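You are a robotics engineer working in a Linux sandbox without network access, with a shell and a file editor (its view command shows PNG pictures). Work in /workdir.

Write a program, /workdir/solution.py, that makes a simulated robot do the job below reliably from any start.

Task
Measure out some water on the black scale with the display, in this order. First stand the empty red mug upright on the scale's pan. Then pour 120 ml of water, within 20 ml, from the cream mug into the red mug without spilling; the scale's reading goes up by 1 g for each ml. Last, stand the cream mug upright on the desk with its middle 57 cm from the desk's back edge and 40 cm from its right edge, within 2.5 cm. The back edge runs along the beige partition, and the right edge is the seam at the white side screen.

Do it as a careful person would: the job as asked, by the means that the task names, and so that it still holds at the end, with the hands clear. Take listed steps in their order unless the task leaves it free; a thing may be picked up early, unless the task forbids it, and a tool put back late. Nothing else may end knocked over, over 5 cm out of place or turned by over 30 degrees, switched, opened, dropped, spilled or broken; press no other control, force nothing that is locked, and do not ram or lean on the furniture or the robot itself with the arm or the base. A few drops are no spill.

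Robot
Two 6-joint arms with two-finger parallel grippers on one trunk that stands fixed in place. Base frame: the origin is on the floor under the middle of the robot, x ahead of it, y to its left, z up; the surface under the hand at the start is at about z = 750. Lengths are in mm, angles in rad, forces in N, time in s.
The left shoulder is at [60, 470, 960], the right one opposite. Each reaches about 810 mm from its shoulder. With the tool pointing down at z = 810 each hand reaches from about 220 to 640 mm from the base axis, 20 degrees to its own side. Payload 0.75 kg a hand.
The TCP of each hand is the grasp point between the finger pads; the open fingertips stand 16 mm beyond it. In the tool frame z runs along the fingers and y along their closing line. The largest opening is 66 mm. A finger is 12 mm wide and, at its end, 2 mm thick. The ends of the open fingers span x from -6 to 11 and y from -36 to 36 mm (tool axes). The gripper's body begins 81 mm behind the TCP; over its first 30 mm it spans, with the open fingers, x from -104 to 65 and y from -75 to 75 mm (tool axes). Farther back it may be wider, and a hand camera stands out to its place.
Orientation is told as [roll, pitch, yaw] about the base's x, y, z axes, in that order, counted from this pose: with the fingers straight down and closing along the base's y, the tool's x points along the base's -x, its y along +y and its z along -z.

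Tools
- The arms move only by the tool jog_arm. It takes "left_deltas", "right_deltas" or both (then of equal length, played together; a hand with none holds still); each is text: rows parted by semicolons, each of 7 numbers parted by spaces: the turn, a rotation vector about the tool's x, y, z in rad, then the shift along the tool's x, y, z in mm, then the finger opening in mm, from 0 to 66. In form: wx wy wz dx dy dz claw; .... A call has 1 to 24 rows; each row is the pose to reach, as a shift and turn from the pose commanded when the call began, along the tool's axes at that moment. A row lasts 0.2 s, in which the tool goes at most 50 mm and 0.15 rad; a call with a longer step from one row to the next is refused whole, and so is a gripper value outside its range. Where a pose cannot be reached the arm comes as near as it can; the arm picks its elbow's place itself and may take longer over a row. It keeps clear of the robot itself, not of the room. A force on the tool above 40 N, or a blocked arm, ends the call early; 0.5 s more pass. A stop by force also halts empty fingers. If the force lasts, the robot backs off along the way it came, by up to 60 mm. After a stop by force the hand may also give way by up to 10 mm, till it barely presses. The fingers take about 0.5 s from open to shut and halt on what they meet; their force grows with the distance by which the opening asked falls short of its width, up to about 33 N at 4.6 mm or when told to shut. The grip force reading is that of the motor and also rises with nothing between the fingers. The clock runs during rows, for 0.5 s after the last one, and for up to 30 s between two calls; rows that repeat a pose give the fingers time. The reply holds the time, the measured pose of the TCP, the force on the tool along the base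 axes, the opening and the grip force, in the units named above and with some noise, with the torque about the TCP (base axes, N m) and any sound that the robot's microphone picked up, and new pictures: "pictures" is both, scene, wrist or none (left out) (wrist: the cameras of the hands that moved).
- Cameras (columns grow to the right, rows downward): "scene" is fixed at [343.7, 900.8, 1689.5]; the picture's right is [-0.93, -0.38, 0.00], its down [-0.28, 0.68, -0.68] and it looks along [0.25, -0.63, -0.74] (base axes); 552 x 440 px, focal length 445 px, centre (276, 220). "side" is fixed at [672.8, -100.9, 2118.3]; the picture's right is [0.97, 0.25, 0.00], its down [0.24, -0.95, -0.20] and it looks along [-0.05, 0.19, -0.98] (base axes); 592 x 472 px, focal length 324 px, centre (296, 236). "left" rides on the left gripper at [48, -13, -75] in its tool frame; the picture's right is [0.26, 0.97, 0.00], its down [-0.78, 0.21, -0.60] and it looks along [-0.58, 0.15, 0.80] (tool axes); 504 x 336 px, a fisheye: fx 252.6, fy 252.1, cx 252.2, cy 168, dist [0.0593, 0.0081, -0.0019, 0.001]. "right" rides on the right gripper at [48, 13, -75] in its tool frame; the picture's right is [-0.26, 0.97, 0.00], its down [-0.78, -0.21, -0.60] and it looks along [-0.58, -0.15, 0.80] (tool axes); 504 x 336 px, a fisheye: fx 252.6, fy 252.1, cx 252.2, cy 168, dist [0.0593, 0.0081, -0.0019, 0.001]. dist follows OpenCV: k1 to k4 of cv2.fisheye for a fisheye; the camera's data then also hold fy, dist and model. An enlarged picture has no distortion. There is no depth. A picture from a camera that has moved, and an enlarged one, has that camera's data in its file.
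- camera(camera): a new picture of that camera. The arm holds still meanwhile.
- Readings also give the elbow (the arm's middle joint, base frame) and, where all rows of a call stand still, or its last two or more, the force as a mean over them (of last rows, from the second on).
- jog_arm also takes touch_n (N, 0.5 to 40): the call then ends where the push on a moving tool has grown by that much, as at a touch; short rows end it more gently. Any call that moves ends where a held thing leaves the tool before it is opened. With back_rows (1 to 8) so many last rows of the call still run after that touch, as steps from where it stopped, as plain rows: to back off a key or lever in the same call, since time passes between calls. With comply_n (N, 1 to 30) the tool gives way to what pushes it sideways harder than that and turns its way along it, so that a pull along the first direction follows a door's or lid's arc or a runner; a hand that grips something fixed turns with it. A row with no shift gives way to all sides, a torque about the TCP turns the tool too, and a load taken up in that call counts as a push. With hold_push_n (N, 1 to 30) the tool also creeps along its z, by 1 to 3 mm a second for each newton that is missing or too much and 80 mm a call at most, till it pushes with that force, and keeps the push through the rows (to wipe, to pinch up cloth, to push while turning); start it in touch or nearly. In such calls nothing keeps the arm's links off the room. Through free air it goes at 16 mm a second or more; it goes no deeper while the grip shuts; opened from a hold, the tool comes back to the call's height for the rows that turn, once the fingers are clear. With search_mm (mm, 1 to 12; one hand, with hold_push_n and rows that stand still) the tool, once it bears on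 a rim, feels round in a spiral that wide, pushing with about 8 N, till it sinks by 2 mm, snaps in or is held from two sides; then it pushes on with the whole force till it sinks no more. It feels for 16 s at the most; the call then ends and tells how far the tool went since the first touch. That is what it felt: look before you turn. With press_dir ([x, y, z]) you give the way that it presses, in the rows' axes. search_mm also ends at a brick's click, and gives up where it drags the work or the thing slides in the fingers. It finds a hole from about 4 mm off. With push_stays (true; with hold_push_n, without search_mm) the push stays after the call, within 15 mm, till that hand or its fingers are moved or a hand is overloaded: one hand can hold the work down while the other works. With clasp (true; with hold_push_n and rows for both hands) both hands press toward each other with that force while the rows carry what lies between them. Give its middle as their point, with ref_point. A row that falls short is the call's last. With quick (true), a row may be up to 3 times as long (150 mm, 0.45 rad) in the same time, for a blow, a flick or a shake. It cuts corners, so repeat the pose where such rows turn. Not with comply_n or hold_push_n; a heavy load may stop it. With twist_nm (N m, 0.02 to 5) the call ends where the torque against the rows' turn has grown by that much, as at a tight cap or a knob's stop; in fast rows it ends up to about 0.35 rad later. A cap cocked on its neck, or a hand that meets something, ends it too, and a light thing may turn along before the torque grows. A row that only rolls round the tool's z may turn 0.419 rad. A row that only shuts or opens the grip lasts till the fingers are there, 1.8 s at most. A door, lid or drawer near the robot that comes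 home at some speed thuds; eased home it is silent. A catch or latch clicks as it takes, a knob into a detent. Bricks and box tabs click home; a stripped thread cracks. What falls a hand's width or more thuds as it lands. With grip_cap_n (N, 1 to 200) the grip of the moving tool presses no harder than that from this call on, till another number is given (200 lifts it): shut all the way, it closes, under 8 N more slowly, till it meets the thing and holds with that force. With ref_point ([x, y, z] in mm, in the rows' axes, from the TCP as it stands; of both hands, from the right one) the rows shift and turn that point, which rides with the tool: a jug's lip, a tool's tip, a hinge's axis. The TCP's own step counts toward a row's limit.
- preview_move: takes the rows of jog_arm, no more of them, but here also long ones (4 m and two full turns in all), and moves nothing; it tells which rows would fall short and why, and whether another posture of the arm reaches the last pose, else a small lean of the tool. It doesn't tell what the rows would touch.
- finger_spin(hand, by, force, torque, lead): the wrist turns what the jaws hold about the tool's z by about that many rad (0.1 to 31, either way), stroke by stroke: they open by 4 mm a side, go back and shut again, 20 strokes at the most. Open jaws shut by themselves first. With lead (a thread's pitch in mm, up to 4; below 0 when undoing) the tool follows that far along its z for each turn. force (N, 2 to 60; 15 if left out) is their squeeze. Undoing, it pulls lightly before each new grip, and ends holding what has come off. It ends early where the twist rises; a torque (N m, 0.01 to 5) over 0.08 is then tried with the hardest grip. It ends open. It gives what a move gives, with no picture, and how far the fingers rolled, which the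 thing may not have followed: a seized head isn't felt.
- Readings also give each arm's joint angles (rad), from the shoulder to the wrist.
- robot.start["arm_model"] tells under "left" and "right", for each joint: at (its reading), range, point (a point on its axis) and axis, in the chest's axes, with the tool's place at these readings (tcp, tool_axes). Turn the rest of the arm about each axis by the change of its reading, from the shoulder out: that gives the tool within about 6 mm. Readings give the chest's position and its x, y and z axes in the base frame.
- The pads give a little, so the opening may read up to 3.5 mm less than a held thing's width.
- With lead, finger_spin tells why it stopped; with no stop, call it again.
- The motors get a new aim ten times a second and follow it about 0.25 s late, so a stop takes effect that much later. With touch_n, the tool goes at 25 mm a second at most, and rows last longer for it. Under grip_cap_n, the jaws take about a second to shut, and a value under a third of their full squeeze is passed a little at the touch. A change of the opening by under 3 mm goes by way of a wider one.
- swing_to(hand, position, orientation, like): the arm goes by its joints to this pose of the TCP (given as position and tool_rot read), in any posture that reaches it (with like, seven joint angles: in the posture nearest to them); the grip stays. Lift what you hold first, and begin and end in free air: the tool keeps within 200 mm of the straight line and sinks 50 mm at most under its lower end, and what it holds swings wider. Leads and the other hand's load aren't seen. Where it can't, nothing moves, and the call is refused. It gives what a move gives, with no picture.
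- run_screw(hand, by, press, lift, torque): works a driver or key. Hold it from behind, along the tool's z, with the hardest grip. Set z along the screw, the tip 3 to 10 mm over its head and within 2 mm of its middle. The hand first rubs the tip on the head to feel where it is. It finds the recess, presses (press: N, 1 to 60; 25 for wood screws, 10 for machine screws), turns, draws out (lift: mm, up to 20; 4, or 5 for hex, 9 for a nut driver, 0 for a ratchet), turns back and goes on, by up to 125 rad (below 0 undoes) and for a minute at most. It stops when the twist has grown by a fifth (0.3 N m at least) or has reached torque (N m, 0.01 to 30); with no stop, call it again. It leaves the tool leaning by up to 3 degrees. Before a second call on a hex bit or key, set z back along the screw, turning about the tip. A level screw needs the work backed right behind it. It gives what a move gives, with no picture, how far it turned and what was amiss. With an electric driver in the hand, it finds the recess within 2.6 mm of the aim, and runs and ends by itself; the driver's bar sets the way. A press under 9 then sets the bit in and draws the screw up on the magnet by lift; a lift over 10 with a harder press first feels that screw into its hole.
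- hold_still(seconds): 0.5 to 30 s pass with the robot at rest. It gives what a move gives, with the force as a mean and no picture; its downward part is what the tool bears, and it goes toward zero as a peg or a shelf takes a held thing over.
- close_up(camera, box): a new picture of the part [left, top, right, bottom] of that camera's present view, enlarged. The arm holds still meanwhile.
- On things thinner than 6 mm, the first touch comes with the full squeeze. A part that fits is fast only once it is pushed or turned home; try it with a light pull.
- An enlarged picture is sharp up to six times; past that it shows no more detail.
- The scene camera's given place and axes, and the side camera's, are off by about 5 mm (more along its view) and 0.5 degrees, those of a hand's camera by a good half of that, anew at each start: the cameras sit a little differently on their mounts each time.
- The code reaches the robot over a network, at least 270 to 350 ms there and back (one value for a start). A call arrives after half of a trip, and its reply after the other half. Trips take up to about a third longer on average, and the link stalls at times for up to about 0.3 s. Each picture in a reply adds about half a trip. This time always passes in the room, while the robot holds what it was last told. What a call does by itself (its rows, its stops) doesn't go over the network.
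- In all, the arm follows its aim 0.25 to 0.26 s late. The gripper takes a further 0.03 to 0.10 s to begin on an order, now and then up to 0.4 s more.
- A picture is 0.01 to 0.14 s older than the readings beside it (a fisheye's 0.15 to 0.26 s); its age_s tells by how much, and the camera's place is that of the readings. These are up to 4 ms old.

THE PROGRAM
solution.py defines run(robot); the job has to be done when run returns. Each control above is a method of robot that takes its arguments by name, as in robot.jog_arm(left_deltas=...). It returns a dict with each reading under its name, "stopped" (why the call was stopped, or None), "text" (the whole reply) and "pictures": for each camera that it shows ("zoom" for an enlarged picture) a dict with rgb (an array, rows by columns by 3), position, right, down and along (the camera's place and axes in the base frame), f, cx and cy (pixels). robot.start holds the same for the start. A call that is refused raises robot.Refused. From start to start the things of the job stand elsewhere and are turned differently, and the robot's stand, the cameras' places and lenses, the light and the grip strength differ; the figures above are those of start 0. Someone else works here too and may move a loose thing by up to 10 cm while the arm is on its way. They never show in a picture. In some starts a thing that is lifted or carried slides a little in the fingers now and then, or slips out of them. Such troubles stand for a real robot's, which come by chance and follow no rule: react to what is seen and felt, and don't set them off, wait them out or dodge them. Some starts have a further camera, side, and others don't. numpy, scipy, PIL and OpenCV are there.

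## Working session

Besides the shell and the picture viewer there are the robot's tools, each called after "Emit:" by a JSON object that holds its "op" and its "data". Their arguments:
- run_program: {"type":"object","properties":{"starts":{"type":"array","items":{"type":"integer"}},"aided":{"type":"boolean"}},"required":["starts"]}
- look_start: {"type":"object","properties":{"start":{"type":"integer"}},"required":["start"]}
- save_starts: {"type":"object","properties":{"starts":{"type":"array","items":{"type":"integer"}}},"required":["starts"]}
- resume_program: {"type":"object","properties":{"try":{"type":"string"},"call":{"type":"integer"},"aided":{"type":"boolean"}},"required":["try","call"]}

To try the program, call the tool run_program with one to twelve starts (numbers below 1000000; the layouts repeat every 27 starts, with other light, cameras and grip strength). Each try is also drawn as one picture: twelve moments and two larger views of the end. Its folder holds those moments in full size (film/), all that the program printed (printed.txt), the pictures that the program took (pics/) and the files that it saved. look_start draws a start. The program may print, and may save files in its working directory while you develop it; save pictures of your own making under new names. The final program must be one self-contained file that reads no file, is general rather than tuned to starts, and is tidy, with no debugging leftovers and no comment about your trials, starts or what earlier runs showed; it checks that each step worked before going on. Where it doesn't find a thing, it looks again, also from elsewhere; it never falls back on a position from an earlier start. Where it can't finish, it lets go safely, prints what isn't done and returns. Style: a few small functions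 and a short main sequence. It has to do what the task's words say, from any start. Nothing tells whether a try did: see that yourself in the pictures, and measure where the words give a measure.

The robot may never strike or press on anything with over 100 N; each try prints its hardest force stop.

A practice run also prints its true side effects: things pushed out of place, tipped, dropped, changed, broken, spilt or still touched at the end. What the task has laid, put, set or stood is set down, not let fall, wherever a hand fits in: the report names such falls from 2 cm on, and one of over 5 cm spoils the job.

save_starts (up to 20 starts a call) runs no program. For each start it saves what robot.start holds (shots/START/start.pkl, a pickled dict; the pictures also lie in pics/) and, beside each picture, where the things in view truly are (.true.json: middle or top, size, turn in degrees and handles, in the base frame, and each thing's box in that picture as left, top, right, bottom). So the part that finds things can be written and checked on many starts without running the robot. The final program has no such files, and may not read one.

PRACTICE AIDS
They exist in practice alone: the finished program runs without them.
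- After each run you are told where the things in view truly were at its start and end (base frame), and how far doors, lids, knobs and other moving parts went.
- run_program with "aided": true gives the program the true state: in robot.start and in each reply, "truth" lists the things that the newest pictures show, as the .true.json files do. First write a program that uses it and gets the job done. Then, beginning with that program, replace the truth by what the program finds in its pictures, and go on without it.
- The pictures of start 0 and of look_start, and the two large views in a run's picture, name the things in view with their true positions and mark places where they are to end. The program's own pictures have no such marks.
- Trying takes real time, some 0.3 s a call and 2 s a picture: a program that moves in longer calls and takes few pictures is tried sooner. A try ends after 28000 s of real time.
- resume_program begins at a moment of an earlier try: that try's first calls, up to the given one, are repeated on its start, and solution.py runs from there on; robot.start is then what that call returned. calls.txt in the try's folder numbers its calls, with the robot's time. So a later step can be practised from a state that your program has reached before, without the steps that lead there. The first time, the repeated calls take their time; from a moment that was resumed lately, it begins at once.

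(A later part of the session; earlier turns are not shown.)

```bash
cd /workdir; cat src/a_head.py src/c_arm.py
```

```text
"""Stand the red mug on the scale, pour 120 ml into it from the cream mug, and set the cream mug down at its mark.

Lengths are in mm, angles in rad, and places are in the robot's base frame.
"""
import collections
import contextlib
import copy
import itertools

import cv2
import numpy as np
from scipy.ndimage import gaussian_filter1d, maximum_filter, uniform_filter1d
from scipy.spatial.distance import cdist
from scipy.spatial.transform import Rotation

AMOUNT, AMOUNT_SLACK = 120, 20
FROM_BACK, FROM_RIGHT, MARK_SLACK = 570.0, 400.0, 25.0
DESK_Z, SCALE_Z = 750.0, 768.0
MUG_R, MUG_H, WALL_R, HANDLE_R = 39.0, 95.0, 37.0, 77.0
EMPTY_MASS, FULL_MASS, POURED_MASS = 0.3, 0.55, 0.43
SCALE_HALF, DISPLAY_HALF = np.array([110.0, 85.0]), np.array([12.0, 30.0])
PAN_AT, DISPLAY_AT = np.array([18.0, 0.0, 0.0]), np.array([-86.5, 0.0, 0.0])
SCREEN_LENGTH, SCREEN_H = 505.0, 200.0
PLATFORM_X, PLATFORM_Z = 165.0, 835.0
WORKSPACE, HANDOVER = np.array([[480, 100, DESK_Z], [380, 0, DESK_Z]])
X, Y, Z = np.eye(3)
DOWN = np.diag([-1.0, 1.0, -1.0])
CUBE = np.array(list(itertools.product((-1.0, 1.0), repeat=3)))
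DEG = np.pi / 180


class Failure(Exception):
    """The job cannot be finished."""


class Mishap(Failure):
    """Something went amiss that another try may mend."""


# ---------------------------------------------------------------- geometry

def norm(v):
    return np.linalg.norm(v, axis=-1)


def unit(v):
    return v / (norm(v)[..., None] + 1e-12)


def turn(vector):
    return Rotation.from_rotvec(vector).as_matrix()


def turn_of(matrix):
    return Rotation.from_matrix(matrix).as_rotvec()


def spin(axis, angle):
    c, s = np.cos(angle), np.sin(angle)
    return np.array([[c, 0, s], [0, 1, 0], [-s, 0, c]] if axis is Y else [[c, -s, 0], [s, c, 0], [0, 0, 1]])


def compose(pose, local):
    return pose[0] + pose[1] @ local[0], pose[1] @ local[1]


def between(start, end, share):
    return start[0] + share * (end[0] - start[0]), turn(share * turn_of(end[1] @ start[1].T)) @ start[1]


def heading(angle):
    return np.stack([np.cos(angle), np.sin(angle), np.zeros_like(angle, float)], -1)


def azimuth(v):
    return np.arctan2(v[..., 1], v[..., 0])


def righted(R):
    return spin(Z, azimuth(R[:, 0] + np.cross(R[:, 1], Z)))


def wrap(angle):
    return (angle + np.pi) % (2 * np.pi) - np.pi


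def grid(*axes):
    return np.stack(np.meshgrid(*axes, indexing='ij'), -1).astype(float)



# ---------------------------------------------------------------- the arms

MIRROR = {'left': np.array([-1, 1, 1, -1, 1, -1]), 'right': np.ones(6)}
SHOULDER = {'left': np.array([60.0, 470.0, 960.0]), 'right': np.array([60.0, -470.0, 960.0])}
UPPER_ARM, KINK, FOREARM, WRIST = 305.9, 0.1965, 300.0, 199.8
LOWEST = np.array([-3.05, -1.81, 0.03, -3.05, -1.83, -3.05])
HIGHEST = np.array([3.05, 1.22, 3.10, 3.05, 2.19, 3.05])
MASSES, EASY_MOMENT, SURE_MOMENT = np.array([0.8, 1.0, 0.45]), 1.19, 1.28
SAG, DRAG = np.array([0, 0.032, 0.0135, 0, 0, 0]), 0.011
FRICTION = np.array([0.003, 0.010, 0.003, 0.0045, 0.004, 0.004])
ROW_TIME, WIDE, CLEAR_Z = 0.2, 66.0, 1020.0


def chain(side, joints):
    """The shoulder, elbow, wrist and TCP, and the tool's axes, at these joint angles."""
    q = joints * MIRROR[side]
    upper_arm, forearm = (spin(Z, q[0]) @ spin(Y, q[1] + bend) for bend in (KINK, q[2]))
    R = forearm @ spin(Z, q[3]) @ spin(Y, q[4]) @ spin(Z, q[5])
    links = [SHOULDER[side], UPPER_ARM * upper_arm[:, 2], FOREARM * forearm[:, 2], WRIST * R[:, 2]]
    return np.cumsum(links, axis=0), R


def forward(side, joints):
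    points, R = chain(side, joints)
    return points[-1], R


def inverse(side, p, R):
    """The joint angles for a tool pose, elbow up and wrist bent down; None if it is out of reach."""
    wrist = p - WRIST * R[:, 2] - SHOULDER[side]
    cosine = (wrist @ wrist - UPPER_ARM ** 2 - FOREARM ** 2) / (2 * UPPER_ARM * FOREARM)
    if abs(cosine) > 1:
        return None
    bend, waist = np.arccos(cosine), azimuth(wrist)
    slope = np.arctan2(norm(wrist[:2]), wrist[2]) - np.arctan2(FOREARM * np.sin(bend), UPPER_ARM + FOREARM * cosine)
    M = (spin(Z, waist) @ spin(Y, slope + bend)).T @ R
    hand = azimuth(M[:, 2]), np.arccos(M[2, 2]), np.arctan2(M[2, 1], -M[2, 0])
    return MIRROR[side] * [waist, slope - KINK, bend + KINK, *hand]


def joint_path(side, poses, stride):
    """The joint angles for a row of tool poses; None if one is out of reach or a joint would jump between two."""
    path = [inverse(side, *pose) for pose in poses]
    if any(joints is None for joints in path) or np.abs(np.diff(path, axis=0)).max() > stride:
        return None
    return path


def moments(side, joints, load=0.0, place=None):
    """What gravity asks of each joint, in kg m, with a load at this place or else at the TCP."""
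    points = chain(side, joints)[0]
    radii = np.r_[points, [points[-1] if place is None else place]] @ heading(joints[0] * MIRROR[side][0]) / 1000
    return np.array([0, *((radii[1:] - radius) @ [*MASSES, load] for radius in radii[:2]), 0, 0, 0])


def tool(facing, lean=0.0):
    """Tool axes with the camera looking towards this azimuth and the fingers leaning that way from straight down."""
    return spin(Z, facing) @ spin(Y, -lean) @ DOWN


def resting_pose(side, eye):
    """Where an idle hand waits: ahead of its shoulder, or turned inwards if it would hide the desk from this eye."""
    hiding = norm(np.cross(unit(WORKSPACE - eye), SHOULDER[side] + [190, 0, 290] - eye)) < 130
    facing = -1.3 * np.sign(SHOULDER[side][1]) * hiding
    return SHOULDER[side] + 190 * heading(facing) + 140 * Z, tool(facing)


def eased(seconds):
    count = max(1, int(np.ceil(seconds / ROW_TIME)))
    return (1 - np.cos(np.pi * np.arange(1, count + 1) / count)) / 2


def strain(side, p, R, load=0.0, place=None):
    """How awkward and heavy a tool pose is: 0 if easy, infinite if beyond the joints or near a dead point."""
    joints = inverse(side, p, R)
    if joints is None:
        return np.inf
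    margins = np.r_[np.minimum(joints - LOWEST, HIGHEST - joints) - 0.15, joints[2] - 0.85, joints[4] - 0.25]
    heavy = (max(moments(side, joints, load, place)[1] - EASY_MOMENT, 0) / 0.06) ** 2
    return np.inf if margins.min() < 0 else np.clip(1 - margins / 0.5, 0, 1) ** 2 @ [1, 1, 1, 1, 1, 1, 5, 1] + heavy


class Arm:
    """One arm. Poses are true ones: its joints' offsets, sag and friction are made up for here."""

    def __init__(self, robot, side):
        self.robot, self.side = robot, side
        self.offsets, self.play, self.bias = np.zeros((3, 6))
        self.opening, self.load = WIDE, 0.0
        self.rest = resting_pose(side, robot.start['pictures']['scene']['position'])
        self.note(robot.start)
        self.take_bearings()

    def note(self, reply):
        self.joints = np.delete(reply[self.side + '_joint angles'], 2)
        self.gap = reply[self.side + '_opening']

    def pose(self):
        return forward(self.side, self.joints + self.offsets + self.play)

    def take_bearings(self):
        """Commands the pose that the arm has, since rows count from the commanded one."""
        self.command = self.joints - SAG * moments(self.side, self.joints, self.load)
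        p, R = forward(self.side, self.command)
        angles, like = Rotation.from_matrix(R @ DOWN).as_euler('xyz').tolist(), np.insert(self.command, 2, 0).tolist()
        with contextlib.suppress(self.robot.Refused):
            self.note(self.robot.swing_to(hand=self.side, position=p.tolist(), orientation=angles, like=like))

    def jog(self, commands):
        """Plays joint commands as rows."""
        poses = [forward(self.side, self.command)]
        for command in commands:
            start, end = poses[-1], forward(self.side, command)
            count = int(max(norm(end[0] - start[0]) / 49, norm(turn_of(end[1] @ start[1].T)) / 0.148)) + 1
            poses += [between(start, end, k / count) for k in range(1, count + 1)]
        for first in range(0, len(poses) - 1, 24):
            p0, R0 = poses[first]
            rows = [[*turn_of(R0.T @ R), *(R0.T @ (p - p0)), self.opening] for p, R in poses[first + 1:first + 25]]
            self.play_rows('; '.join(' '.join(f'{value:.5f}' for value in row) for row in rows))
        self.command = commands[-1]

    def play_rows(self, text):
        try:
            reply = self.robot.jog_arm(**{self.side + '_deltas': text})
            self.note(reply)
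            trouble = reply['stopped']
        except self.robot.Refused as refusal:
            trouble = str(refusal)
        if trouble:
            self.take_bearings()
            raise Mishap(f'the {self.side} arm did not get there ({trouble})')

    def follow(self, path, rest=2, learn=0.5):
        """Goes along true joint angles, one set a row, leading each joint by its friction and easing off at the end."""
        path = np.array(path) - self.offsets - self.play
        lead, commands = np.zeros(6), []
        for joints, step in zip(path, np.diff([self.joints, *path], axis=0)):
            lead, weight = np.clip(lead + step / 0.003, -1, 1), moments(self.side, joints, self.load)
            still = joints - SAG * weight - self.bias
            commands.append(still + lead * (FRICTION + DRAG * np.abs(weight)))
        self.jog(commands + [commands[-1]] * rest + [still])
        self.bias = self.bias + learn * np.clip(self.joints - path[-1], -0.03, 0.03) * np.abs(lead)

    def solve(self, poses):
        path = joint_path(self.side, [self.pose(), *poses], 1.5)
        if path is None:
            raise Mishap(f'the {self.side} hand cannot reach {poses[-1][0].round()}')
        return path[1:]

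    def move(self, p, R, speed=120.0, learn=0.5):
        """Goes in a straight line, at this mean speed; a radian counts as 250 mm."""
        start = self.pose()
        length = max(norm(p - start[0]), 250 * norm(turn_of(R @ start[1].T)))
        self.follow(self.solve([between(start, (p, R), share) for share in eased(length / speed + 0.3)]), learn=learn)

    def settle(self, p, R, speed=120.0):
        """Goes to a pose and corrects what the arm falls short of it."""
        for _ in range(3):
            self.move(p, R, speed)
            now = self.pose()
            if norm(now[0] - p) < 3 and norm(turn_of(now[1] @ R.T)) < 0.02:
                return

    def overloaded(self, pose, load):
        """Whether the shoulder may be too weak to rise from this pose with this load."""
        joints = inverse(self.side, *pose)
        return joints is None or moments(self.side, joints, load)[1] > SURE_MOMENT

    def spared(self, poses):
        """These poses, shifted a little inwards, or as far outwards as it takes for the shoulder not to rise."""
        shifted = [self.pose()]
        for p, R in poses:
            joints = inverse(self.side, *shifted[-1])
            elbow = chain(self.side, self.joints if joints is None else joints)[0][1] - SHOULDER[self.side]
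            wrist = p - WRIST * R[:, 2] - SHOULDER[self.side]
            shift = norm(elbow[:2]) + np.sqrt(max(FOREARM ** 2 - (wrist[2] - elbow[2]) ** 2, 0)) - norm(wrist[:2])
            shifted.append((p + np.clip(shift, -7, 28) * heading(azimuth(wrist)), R))
        return shifted[1:]

    def swing(self, angle):
        """Turns the hand about the vertical through its wrist."""
        p, R = self.pose()
        turns = [spin(Z, angle * share) @ R for share in eased(abs(angle) / 0.25)]
        self.follow(self.solve([(p + WRIST * (S - R)[:, 2], S) for S in turns]), learn=0)

    def raised(self, p, R, height):
        """A pose lifted to this height, or as near to it as the arm reaches with ease."""
        poses = [(p + rise * Z, R) for rise in np.arange(height - p[2], 0, -10)]
        return next((pose for pose in poses if strain(self.side, *pose) < np.inf), (p, R))

    def travel(self, p, R):
        """Takes the empty hand to a pose by its joints, by way of a height that clears all things."""
        if self.pose()[0][2] < CLEAR_Z - 20:
            self.move(*self.raised(*self.pose(), CLEAR_Z), speed=150)
        self.play[:] = 0
        start, end = self.joints + self.offsets, inverse(self.side, *self.raised(p, R, CLEAR_Z))
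        seconds = np.max(np.abs(end - start) / [0.35, 0.35, 0.4, 0.6, 0.5, 0.5]) + 0.5
        self.follow([start + (end - start) * share for share in eased(seconds)])
        if norm(self.pose()[0] - p) > 15:
            self.move(p, R)

    def park(self):
        if norm(self.pose()[0] - self.rest[0]) > 40:
            self.opening = WIDE
            self.travel(*self.rest)

    def grip(self, opening):
        self.opening = opening
        self.jog([self.command] * 4)

    def vantages(self, target, facing, distance, height):
        """Easy poses from which the hand's camera sees a point, with costs: the less, the nearer to what is asked."""
        found = []
        for swing, back in itertools.product(np.arange(-180, 180, 10) * DEG, range(75, 700, 25)):
            p = (target - back * heading(facing + swing)) * [1, 1, 0] + height * Z
            R = tool(facing + swing, np.arctan2(back, height - target[2]) - 14 * DEG)
            cost = strain(self.side, p, R) + abs(swing) / 0.4 + abs(back - distance) / 100
            if cost < np.inf and p[0] > PLATFORM_X + 30:
                found.append((cost, (p, R)))
        return sorted(found, key=lambda entry: entry[0])
```

```bash
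cd /workdir; cat src/f_job.py src/g_main.py
```

```text
# ---------------------------------------------------------------- the job

ML_PER_DEGREE, FIRST_FLOW, ENOUGH, TRIES = 5.8, 48.0, AMOUNT - 12, 8
MUG_MIDDLE = (HANDLE_R - MUG_R) / 4


def spread_out(ranked, count):
    """The best few of some ranked poses, no two of them near each other."""
    poses = []
    for _, pose in ranked:
        if len(poses) < count and all(norm(pose[0] - other[0]) > 80 for other in poses):
            poses.append(pose)
    return poses


def short_of(flow):
    """A tilt, in degrees, that is safely short of this one, at which water flows."""
    return max(flow - 20, 34)


def burst(flow, top):
    """Rows (tilt, reach, gap) of one pour: briskly past the tilt at which water begins to flow, so that it does not
    run down the wall; then with the lip going forward as the stream thins; and back, briskly at first."""
    near, brisk = np.interp(top - flow, [6, 20], [6, -5]), min(flow + 7, top - 2)
    tilts = np.r_[np.linspace(short_of(flow), brisk, int((brisk - short_of(flow)) / 7.5) + 2)[1:],
                  np.linspace(brisk, top, int((top - brisk) / 3.3) + 2)[1:]]
    reaches = np.interp(tilts, [short_of(flow), brisk, max(top - 5, brisk), top], [0, near, near, near + 2])
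    far = 12.5 + near / 2
    return ([(tilt, reach, 10) for tilt, reach in zip(tilts, reaches)]
            + [(top, reach, 10) for reach in np.linspace(near + 4, far, 5)] + [(top - 6, far + 1, 11)]
            + list(np.linspace((top - 12, far + 1, 12), (short_of(top), 0, 14), 6)))


class Job:
    def __init__(self, robot):
        self.robot, self.arms = robot, [Arm(robot, side) for side in SHOULDER]
        self.sight = Sight(robot, self.arms)
        self.plan = Planner(self.sight)
        self.scale, self.red, self.cream = self.sight.things
        self.origin, self.setbacks, self.tare, self.poured, self.reached = None, 0, None, 0, None

    def other(self, arm):
        return self.arms[arm is self.arms[0]]

    # ---- looking

    def middle(self):
        return np.mean([thing.p for thing in self.sight.known] or [WORKSPACE], axis=0) + 40 * Z

    def calibrate(self, arm):
        """Looks at the things from two sides, which tells how this arm truly stands; gives its views."""
        views, outwards = [], azimuth(self.middle() - SHOULDER[arm.side])
        for swing, distance, height in ((0.4, 100, 1080), (-0.4, 280, 1040), (0, 200, 1120), (0.7, 300, 1100)):
            arm.travel(*arm.vantages(self.middle(), outwards + swing, distance, height)[0][1])
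            view = self.sight.look(arm, first=True)[-1]
            views += [view] * (sum(view in seen for seen in self.sight.seen.values()) >= 2)
            if len(views) == 2:
                return views
        raise Mishap(f'the {arm.side} hand does not see the things')

    def glances(self, arm, target, facing, distance, height):
        """Views of a place from up to three vantages, one at a time."""
        for pose in spread_out(arm.vantages(target, facing, distance, height), 3):
            arm.travel(*pose)
            yield self.sight.look(arm)[-1]

    def find_corner(self, arm, views):
        """Looks along the back edge till it and the side screen are found; gives all views so far."""
        desk, ahead = self.sight.desk, azimuth(self.scale.R[:, 0]) - 0.3
        for across in (-250, -550, -400, -750):
            views += itertools.islice(self.glances(arm, self.scale.at([450, across, 0]), ahead, 450, 1120), 1)
            views = self.sight.renewed(views)
            if desk.find_back(views, self.scale) > 15 and desk.find_screen(views) > 0.5:
                return views
        raise Mishap("the desk's back edge and the side screen are not to be seen")

    def find_seam(self, arm, views):
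        """Looks at the desk before the side screen till the seam stands out; gives all views so far."""
        sight, desk = self.sight, self.sight.desk
        seam = desk.at([-SCREEN_LENGTH - 70, 0, 0])
        views += [sight.take(camera, seam + CUBE * [150, 150, 0]) for camera in sight.fixed]
        for least, view in zip((2, 2, 1.4), self.glances(arm, seam, azimuth(desk.R[:, 0]), 100, 1080)):
            views = sight.renewed(views + [view])
            if desk.find_back(views, self.scale) and desk.find_screen(views) and desk.find_seam(views) > least:
                return views
        raise Mishap("the seam at the desk's right edge is not to be seen")

    def survey(self):
        sight, (left, right) = self.sight, self.arms
        self.recover()
        views = sight.look(first=True) + self.calibrate(left)
        for thing in sight.things:
            if thing not in sight.known:
                self.locate(thing)
        views = self.find_corner(left, views)
        left.park()
        sight.fit_desk(self.find_seam(right, views + self.calibrate(right)))
        right.park()

    def locate(self, thing, *arms):
        """Looks at everything; if this thing is not seen, looks for it from elsewhere with a free hand."""
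        self.sight.look(*arms)
        for arm in self.arms:
            if not self.sight.seen[thing] and not any(mug.holder is arm for mug in self.sight.held()):
                outwards = azimuth(self.middle() - SHOULDER[arm.side])
                any(self.sight.seen[thing] for _ in self.glances(arm, self.middle(), outwards, 250, 1120))
                arm.park()
        if not self.sight.seen[thing]:
            raise Mishap(f'the {thing.name} is not to be seen')

    def overview(self):
        """Views of the part of the desk that both hands reach, from each hand and from the fixed cameras."""
        self.recover()
        views = []
        for arm in self.arms:
            outwards = azimuth(HANDOVER - SHOULDER[arm.side])
            views += itertools.islice(self.glances(arm, HANDOVER, outwards, 150, 1120), 1)
            arm.park()
        return views + self.sight.look()

    # ---- handling a mug

    def fetch(self, mug, onward):
        """Picks a mug up in the way that best suits what comes next, whose table onward gives."""
        for _ in range(6):
            later = onward()
            later = relative(later) if later.min() < np.inf else later
            costs = self.plan.picking(mug) + later
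            if costs.min() > RELAY_COST and self.relay(mug, later, costs.min()):
                continue
            if costs.min() == np.inf:
                raise Failure(f'there is no way to take the {mug.name}')
            row, column = np.unravel_index(np.argmin(costs), costs.shape)
            hold, grip = self.plan.holds[row], azimuth(mug.R[:, 0]) + ANGLES[column]
            if self.reach_for(mug, hold, grip):
                return self.take(mug, hold.arm, *compose((mug.p, spin(Z, grip)), hold.pose))
        raise Mishap(f'the {mug.name} does not stay where it is seen')

    def reach_for(self, mug, hold, grip):
        """Brings the hand over a mug's rim, looking twice on the way; tells whether the mug is still in its place."""
        arm, was = hold.arm, mug.at(HANDLE_R * X)
        self.other(arm).park()
        arm.travel(*self.plan.hovering(mug, hold, grip))
        self.locate(mug, arm)
        if norm(mug.at(HANDLE_R * X) - was) < 25:
            p, R = compose((mug.p + ABOVE * Z, spin(Z, grip)), hold.pose)
            go = arm.move if norm(arm.pose()[0] - p) < 140 else arm.travel
            go(p, R)
            self.sight.look(arm)
        return norm(mug.at(HANDLE_R * X) - was) < 25

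    def take(self, mug, arm, p, R):
        arm.opening = 36
        arm.settle(p + 42 * Z, R)
        arm.move(p, R, speed=60, learn=0)
        arm.grip(0)
        if not 2.5 < arm.gap < 15:
            raise Mishap(f'the fingers missed the rim of the {mug.name}')
        self.origin, self.setbacks = (mug.p, mug.R), 0
        mug.note_hold(arm)
        self.lift(mug, p, R)
        self.check_bite(mug)

    def lift(self, mug, p, R):
        """Lifts a mug a little; one that is too far out for the shoulder is first drawn nearer along the desk."""
        arm = mug.holder
        too_far = min((moments(arm.side, arm.joints, mug.mass)[1] - SURE_MOMENT) * 450, 70)
        if too_far > 5:
            arm.load, p = mug.mass / 4, p + too_far * unit((SHOULDER[arm.side] - p) * [1, 1, 0])
            arm.move(p, R, speed=30, learn=0)
        arm.load = mug.mass
        arm.move(p + LIFT * Z, R, speed=50)

    def check_hold(self, mug, *helpers):
        """Sees how a mug lies in the fingers now."""
        self.sight.look(mug.holder, *helpers)
        if mug.holder.gap < 2.5 or not self.sight.seen[mug]:
            raise Mishap(f'the {mug.name} is not in the hand as it should be')

    def check_bite(self, mug, *helpers, least=5):
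        """Sees, besides, that the TCP is still at least this far below its rim."""
        self.check_hold(mug, *helpers)
        arm = mug.holder
        if (forward(arm.side, arm.joints + arm.offsets)[0] - mug.p) @ mug.R[:, 2] > MUG_H - least:
            raise Mishap(f'the {mug.name} is sliding out of the fingers')

    def carry(self, mug, pose):
        for way in self.plan.route(mug, pose):
            p, R = compose(way, mug.hold)
            now = mug.holder.pose()
            if norm(p - now[0]) + 100 * norm(turn_of(R @ now[1].T)) > 12:
                mug.holder.move(p, R, speed=90)

    def put(self, mug, place, wish=0, middle=0.0):
        """Stands the held mug on the place that this function gives; middle is that far towards its handle."""
        arm = mug.holder
        for _ in range(4):
            R = self.plan.stance(mug, place(), wish)
            shift = middle * righted(R)[:, 0]
            self.carry(mug, (place() - shift + LIFT * Z, R))
            self.check_hold(mug)
            if norm((mug.at(middle * X) - place())[:2]) < 20:
                self.set_down(mug, place() - shift, R)
                return self.locate(mug, arm)
        raise Mishap(f'the {mug.name} does not get to its place')

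    def set_down(self, mug, foot, R):
        """Lowers the held mug till it stands, lets the surface take its weight, and lets go."""
        arm = mug.holder
        arm.settle(*compose((foot + 12 * Z, R), mug.hold), speed=50)
        with contextlib.suppress(Mishap):
            for load in (arm.load, 0.0):
                arm.load = load
                arm.move(*compose((foot - 2 * Z, R), mug.hold), speed=25, learn=0)
        mug.stand(foot, R)
        self.let_go(arm)

    def let_go(self, arm):
        arm.load = 0.0
        arm.grip(36)
        p, R = arm.pose()
        arm.move(*arm.raised(p, R, p[2] + ABOVE), speed=70, learn=0)
        arm.grip(WIDE)

    def refuge(self, mug, below, upright):
        """A place for a held mug whose way back is barred: the nearest free spot, and at last the one right below."""
        spots = list(self.plan.free_spots(self.sight.look()))
        if self.setbacks > 3 and below[2] == DESK_Z:
            spots.append(below)
        spots = [spot for spot in spots if self.plan.room(spot + SHELL @ upright.T, mug) > 10 and (
            spot is below or strain(mug.holder.side, *compose((spot, upright), mug.hold)) < np.inf)]
        return min(spots, key=lambda spot: norm(spot - below), default=self.origin[0])

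    def put_back(self, mug):
        """Stands the held mug about where it was taken from. If it is gone, notes where it may have landed."""
        mug.holder.grip(0)
        mug.ride()
        foot, upright = np.r_[mug.p[:2], self.scale.ground(mug.p)], righted(mug.R)
        if mug.holder.gap < 2.5:
            return mug.stand(foot, upright)
        self.setbacks += 1
        if self.setbacks > 1:
            self.origin = self.refuge(mug, foot, upright), upright
        astray = norm(foot - self.origin[0])
        if self.setbacks > 1 or astray > 75 or foot[2] > self.origin[0][2] + 5:
            foot, upright = self.origin
            self.carry(mug, (foot + 20 * Z, upright))
        self.set_down(mug, foot if astray > 35 else self.origin[0], upright)

    def recover(self):
        """Empties the hands and takes them clear."""
        for arm in self.arms:
            if not any(mug.holder is arm for mug in self.sight.held()):
                if arm.opening < WIDE:
                    self.let_go(arm)
                arm.park()
        for mug in self.sight.held():
            self.put_back(mug)
            self.recover()

    def persist(self, step):
        for attempt in range(1, TRIES + 1):
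            try:
                if attempt > 1:
                    self.recover()
                return step()
            except Mishap as mishap:
                if attempt == TRIES:
                    raise
                print(f'Trying again, since {mishap}.')

    def relay(self, mug, later, direct):
        """Stands a mug where it can be taken better, if that is worth it; tells whether it did."""
        spots = self.plan.free_spots(self.overview())
        picking, options = self.plan.picking(mug), []
        reach = np.max([norm(spots - shoulder) for shoulder in SHOULDER.values()], axis=0) + 0.2 * norm(spots - mug.p)
        for spot in spots[np.argsort(reach)[:10]]:
            wish = (self.plan.stands(mug, spot, True) + later[:, :, None]).min((0, 1))
            putting = self.plan.putting(mug, spot, wish)
            options.append(((picking + putting).min() + 3 / np.sum(norm(spots - spot) < 50), spot, wish, putting))
        cost, spot, wish, putting = min(options, key=lambda option: option[0], default=[np.inf] * 4)
        if not cost + RELAY_COST / 2 < direct:
            return False
        self.fetch(mug, lambda: putting)
        self.put(mug, lambda: spot, relative(wish).clip(0, RELAY_COST))
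        return True

    # ---- the steps

    def on_pan(self):
        offset = (self.red.p - self.scale.at(PAN_AT)) @ self.scale.R
        return np.abs(offset[:2]).max() < 33 and abs(offset[2]) < 5

    def stand_red(self):
        plan, red = self.plan, self.red
        self.locate(red)
        if self.on_pan():
            return
        pan = self.scale.at(PAN_AT)
        shoulder = min(SHOULDER.values(), key=lambda shoulder: norm(shoulder - pan))
        nearer = unit((shoulder - pan) * [1, 1, 0]) * np.interp(norm((shoulder - pan)[:2]), [590, 670], [0, 24])
        fetching = (plan.picking(self.cream) + plan.free_lip).min(1).clip(0, RELAY_COST)
        serving = (plan.serving(pan + nearer) + fetching[:, None]).min(0)
        wish = relative((serving + apart_from_handle(ANGLES[:, None] - ANGLES, 70)).min(1)).clip(0, RELAY_COST)
        self.fetch(red, lambda: plan.putting(red, self.scale.at(PAN_AT) + nearer, wish))
        self.put(red, lambda: self.scale.at(PAN_AT) + nearer, wish)
        if not self.on_pan():
            raise Mishap('the red mug does not stand on the pan')

    def clear_of_red_handle(self):
        return apart_from_handle(ANGLES - azimuth(self.red.R[:, 0]), 70)

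    def weigh(self, watcher, outlooks):
        """Notes what has been poured, once the display is steady; a free hand tries outlooks till it can be read."""
        readings = []
        for _ in range(10):
            self.robot.hold_still(seconds=1.0)
            readings.append(self.sight.grams([watcher]))
            if readings[-1] is None and outlooks:
                watcher.travel(*outlooks.pop(0))
                self.sight.look(watcher)
            elif len(readings) > 1 and None not in readings[-2:] and abs(readings[-1] - readings[-2]) <= 2:
                self.tare = self.tare or readings[-1]
                self.poured = readings[-1] - self.tare
                self.cream.mass = FULL_MASS - self.poured / 1000
                return
        raise Mishap('the display cannot be read')

    def weigh_unhindered(self):
        """Weighs while both hands are free, so that no mug hides the display."""
        display = self.scale.at(DISPLAY_AT)
        arm = min(self.arms, key=lambda arm: norm(display - SHOULDER[arm.side]))
        self.other(arm).park()
        self.weigh(arm, spread_out(arm.vantages(display, azimuth(self.scale.R[:, 0]), 100, 1050), 4))

    def flow_tilt(self):
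        """The tilt, in degrees, from which on water flows."""
        return self.reached or FIRST_FLOW + self.poured / ML_PER_DEGREE

    def pouring_poses(self, back, rows):
        arm, hold = self.cream.holder, pouring_hold(self.cream.hold)
        middling, *poses = (compose(tilted(self.red.p, back, *row), hold) for row in [[55], *rows])
        return arm.spared(poses) if arm.overloaded(middling, POURED_MASS) else poses

    def ready(self, back, watcher):
        """Brings the cream mug's lip over the red mug, tilted short of flowing, and sees that it is there."""
        arm, rows = self.cream.holder, [[short_of(self.flow_tilt())]]
        for _ in range(3):
            was = self.red.p
            arm.settle(*self.pouring_poses(back, rows)[0], speed=60)
            self.check_bite(self.cream, watcher, least=-2)
            if not self.sight.seen[self.red] or not self.on_pan() or norm(self.red.p - was) > 25:
                raise Mishap('the red mug is no longer where it was')
            (p, R), now = self.pouring_poses(back, rows)[0], arm.pose()
            if norm(now[0] - p) < 6 and norm(turn_of(now[1] @ R.T)) < 4 * DEG:
                return

    def tip(self, back, watcher):
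        """One pour, to a tilt that should about give what is missing; notes the tilt that it surely reached."""
        arm, flow = self.cream.holder, self.flow_tilt()
        top = flow + min((AMOUNT - self.poured) / ML_PER_DEGREE, 19)
        path, steepest = arm.solve(self.pouring_poses(back, burst(flow, top))), self.pouring_poses(back, [[top]])[0][1]
        self.reached = None
        arm.follow(path, learn=0)
        self.check_hold(self.cream, watcher)
        self.reached = min(np.arccos((steepest @ self.cream.hold[1].T)[2, 2]) / DEG, top)

    def withdraw(self, back):
        """Rights the cream mug beside the red one; first swings it nearer by the wrist if the shoulder needs that."""
        arm = self.cream.holder
        self.other(arm).park()
        if arm.overloaded(arm.pose(), arm.load):
            arm.swing(55 * DEG * np.sign(np.cross(arm.pose()[1][:, 2], heading(back))[2]))
        arm.move(*compose(beside(self.red.p, back, arm), pouring_hold(self.cream.hold)), speed=50)

    def measure_out(self, back):
        """Pours and weighs by turns till the amount is there; leaves the cream mug upright beside the red one."""
        cream, arm, watcher = self.cream, self.cream.holder, self.other(self.cream.holder)
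        outlooks = spread_out(self.plan.outlooks(watcher, back), 4)
        if outlooks:
            watcher.travel(*outlooks.pop(0))
        self.check_bite(cream, watcher)
        arm.move(*compose(beside(self.red.p, back, arm), pouring_hold(cream.hold)), speed=80)
        try:
            for _ in range(TRIES):
                if self.poured >= ENOUGH or self.flow_tilt() > 95:
                    break
                self.ready(back, watcher)
                self.tip(back, watcher)
                self.weigh(watcher, outlooks)
                arm.load = cream.mass
        finally:
            self.withdraw(back)

    def pour(self):
        plan, red, cream = self.plan, self.red, self.cream
        self.stand_red()
        self.weigh_unhindered()
        if self.poured >= ENOUGH:
            return
        self.fetch(cream, lambda: (plan.serving(red.p) + self.clear_of_red_handle()).min(1)[:, None] + plan.free_lip)
        costs = plan.pouring(cream.holder, cream.hold, red.p) + self.clear_of_red_handle()
        if costs.min() == np.inf:
            raise Mishap('the red mug cannot be reached with this hold')
        back = ANGLES[np.argmin(costs)]
        p, R = plan.waiting(back)
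        self.carry(cream, (p, R @ spin(Z, -back_of(cream.hold))))
        self.measure_out(back)

    def off_mark(self):
        return norm(self.cream.at(MUG_MIDDLE * X) - self.sight.mark())

    def set_aside(self):
        cream, mark = self.cream, self.sight.mark
        if not cream.holder:
            self.locate(cream)
            self.fetch(cream, lambda: self.plan.putting(cream, mark()))
        self.put(cream, mark, middle=MUG_MIDDLE)
        if self.off_mark() > 0.4 * MARK_SLACK:
            raise Mishap('the cream mug does not stand on its mark')

    def stands(self, mug):
        """Whether a mug is seen to stand by itself."""
        with contextlib.suppress(Failure):
            self.locate(mug)
            return not mug.holder
        return False

    def report(self):
        """Looks at the result, and prints for each part of the job whether it is done."""
        parts = {'standing the red mug on the scale': self.stands(self.red) and self.on_pan(),
                 f'pouring {AMOUNT} ml ({self.poured} ml weighed)': abs(self.poured - AMOUNT) <= AMOUNT_SLACK,
                 'standing the cream mug on its mark': self.stands(self.cream) and self.off_mark() < MARK_SLACK}
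        for part, done in parts.items():
            print(f'{"Done" if done else "Not done"}: {part}.')


def run(robot):
    job = Job(robot)
    try:
        for step in (job.survey, job.stand_red, job.pour, job.set_aside):
            job.persist(step)
    except (Failure, robot.Refused) as failure:
        print(f'Giving up, since {failure}.')
    with contextlib.suppress(Failure, robot.Refused):
        job.persist(job.recover)
    job.report()
```

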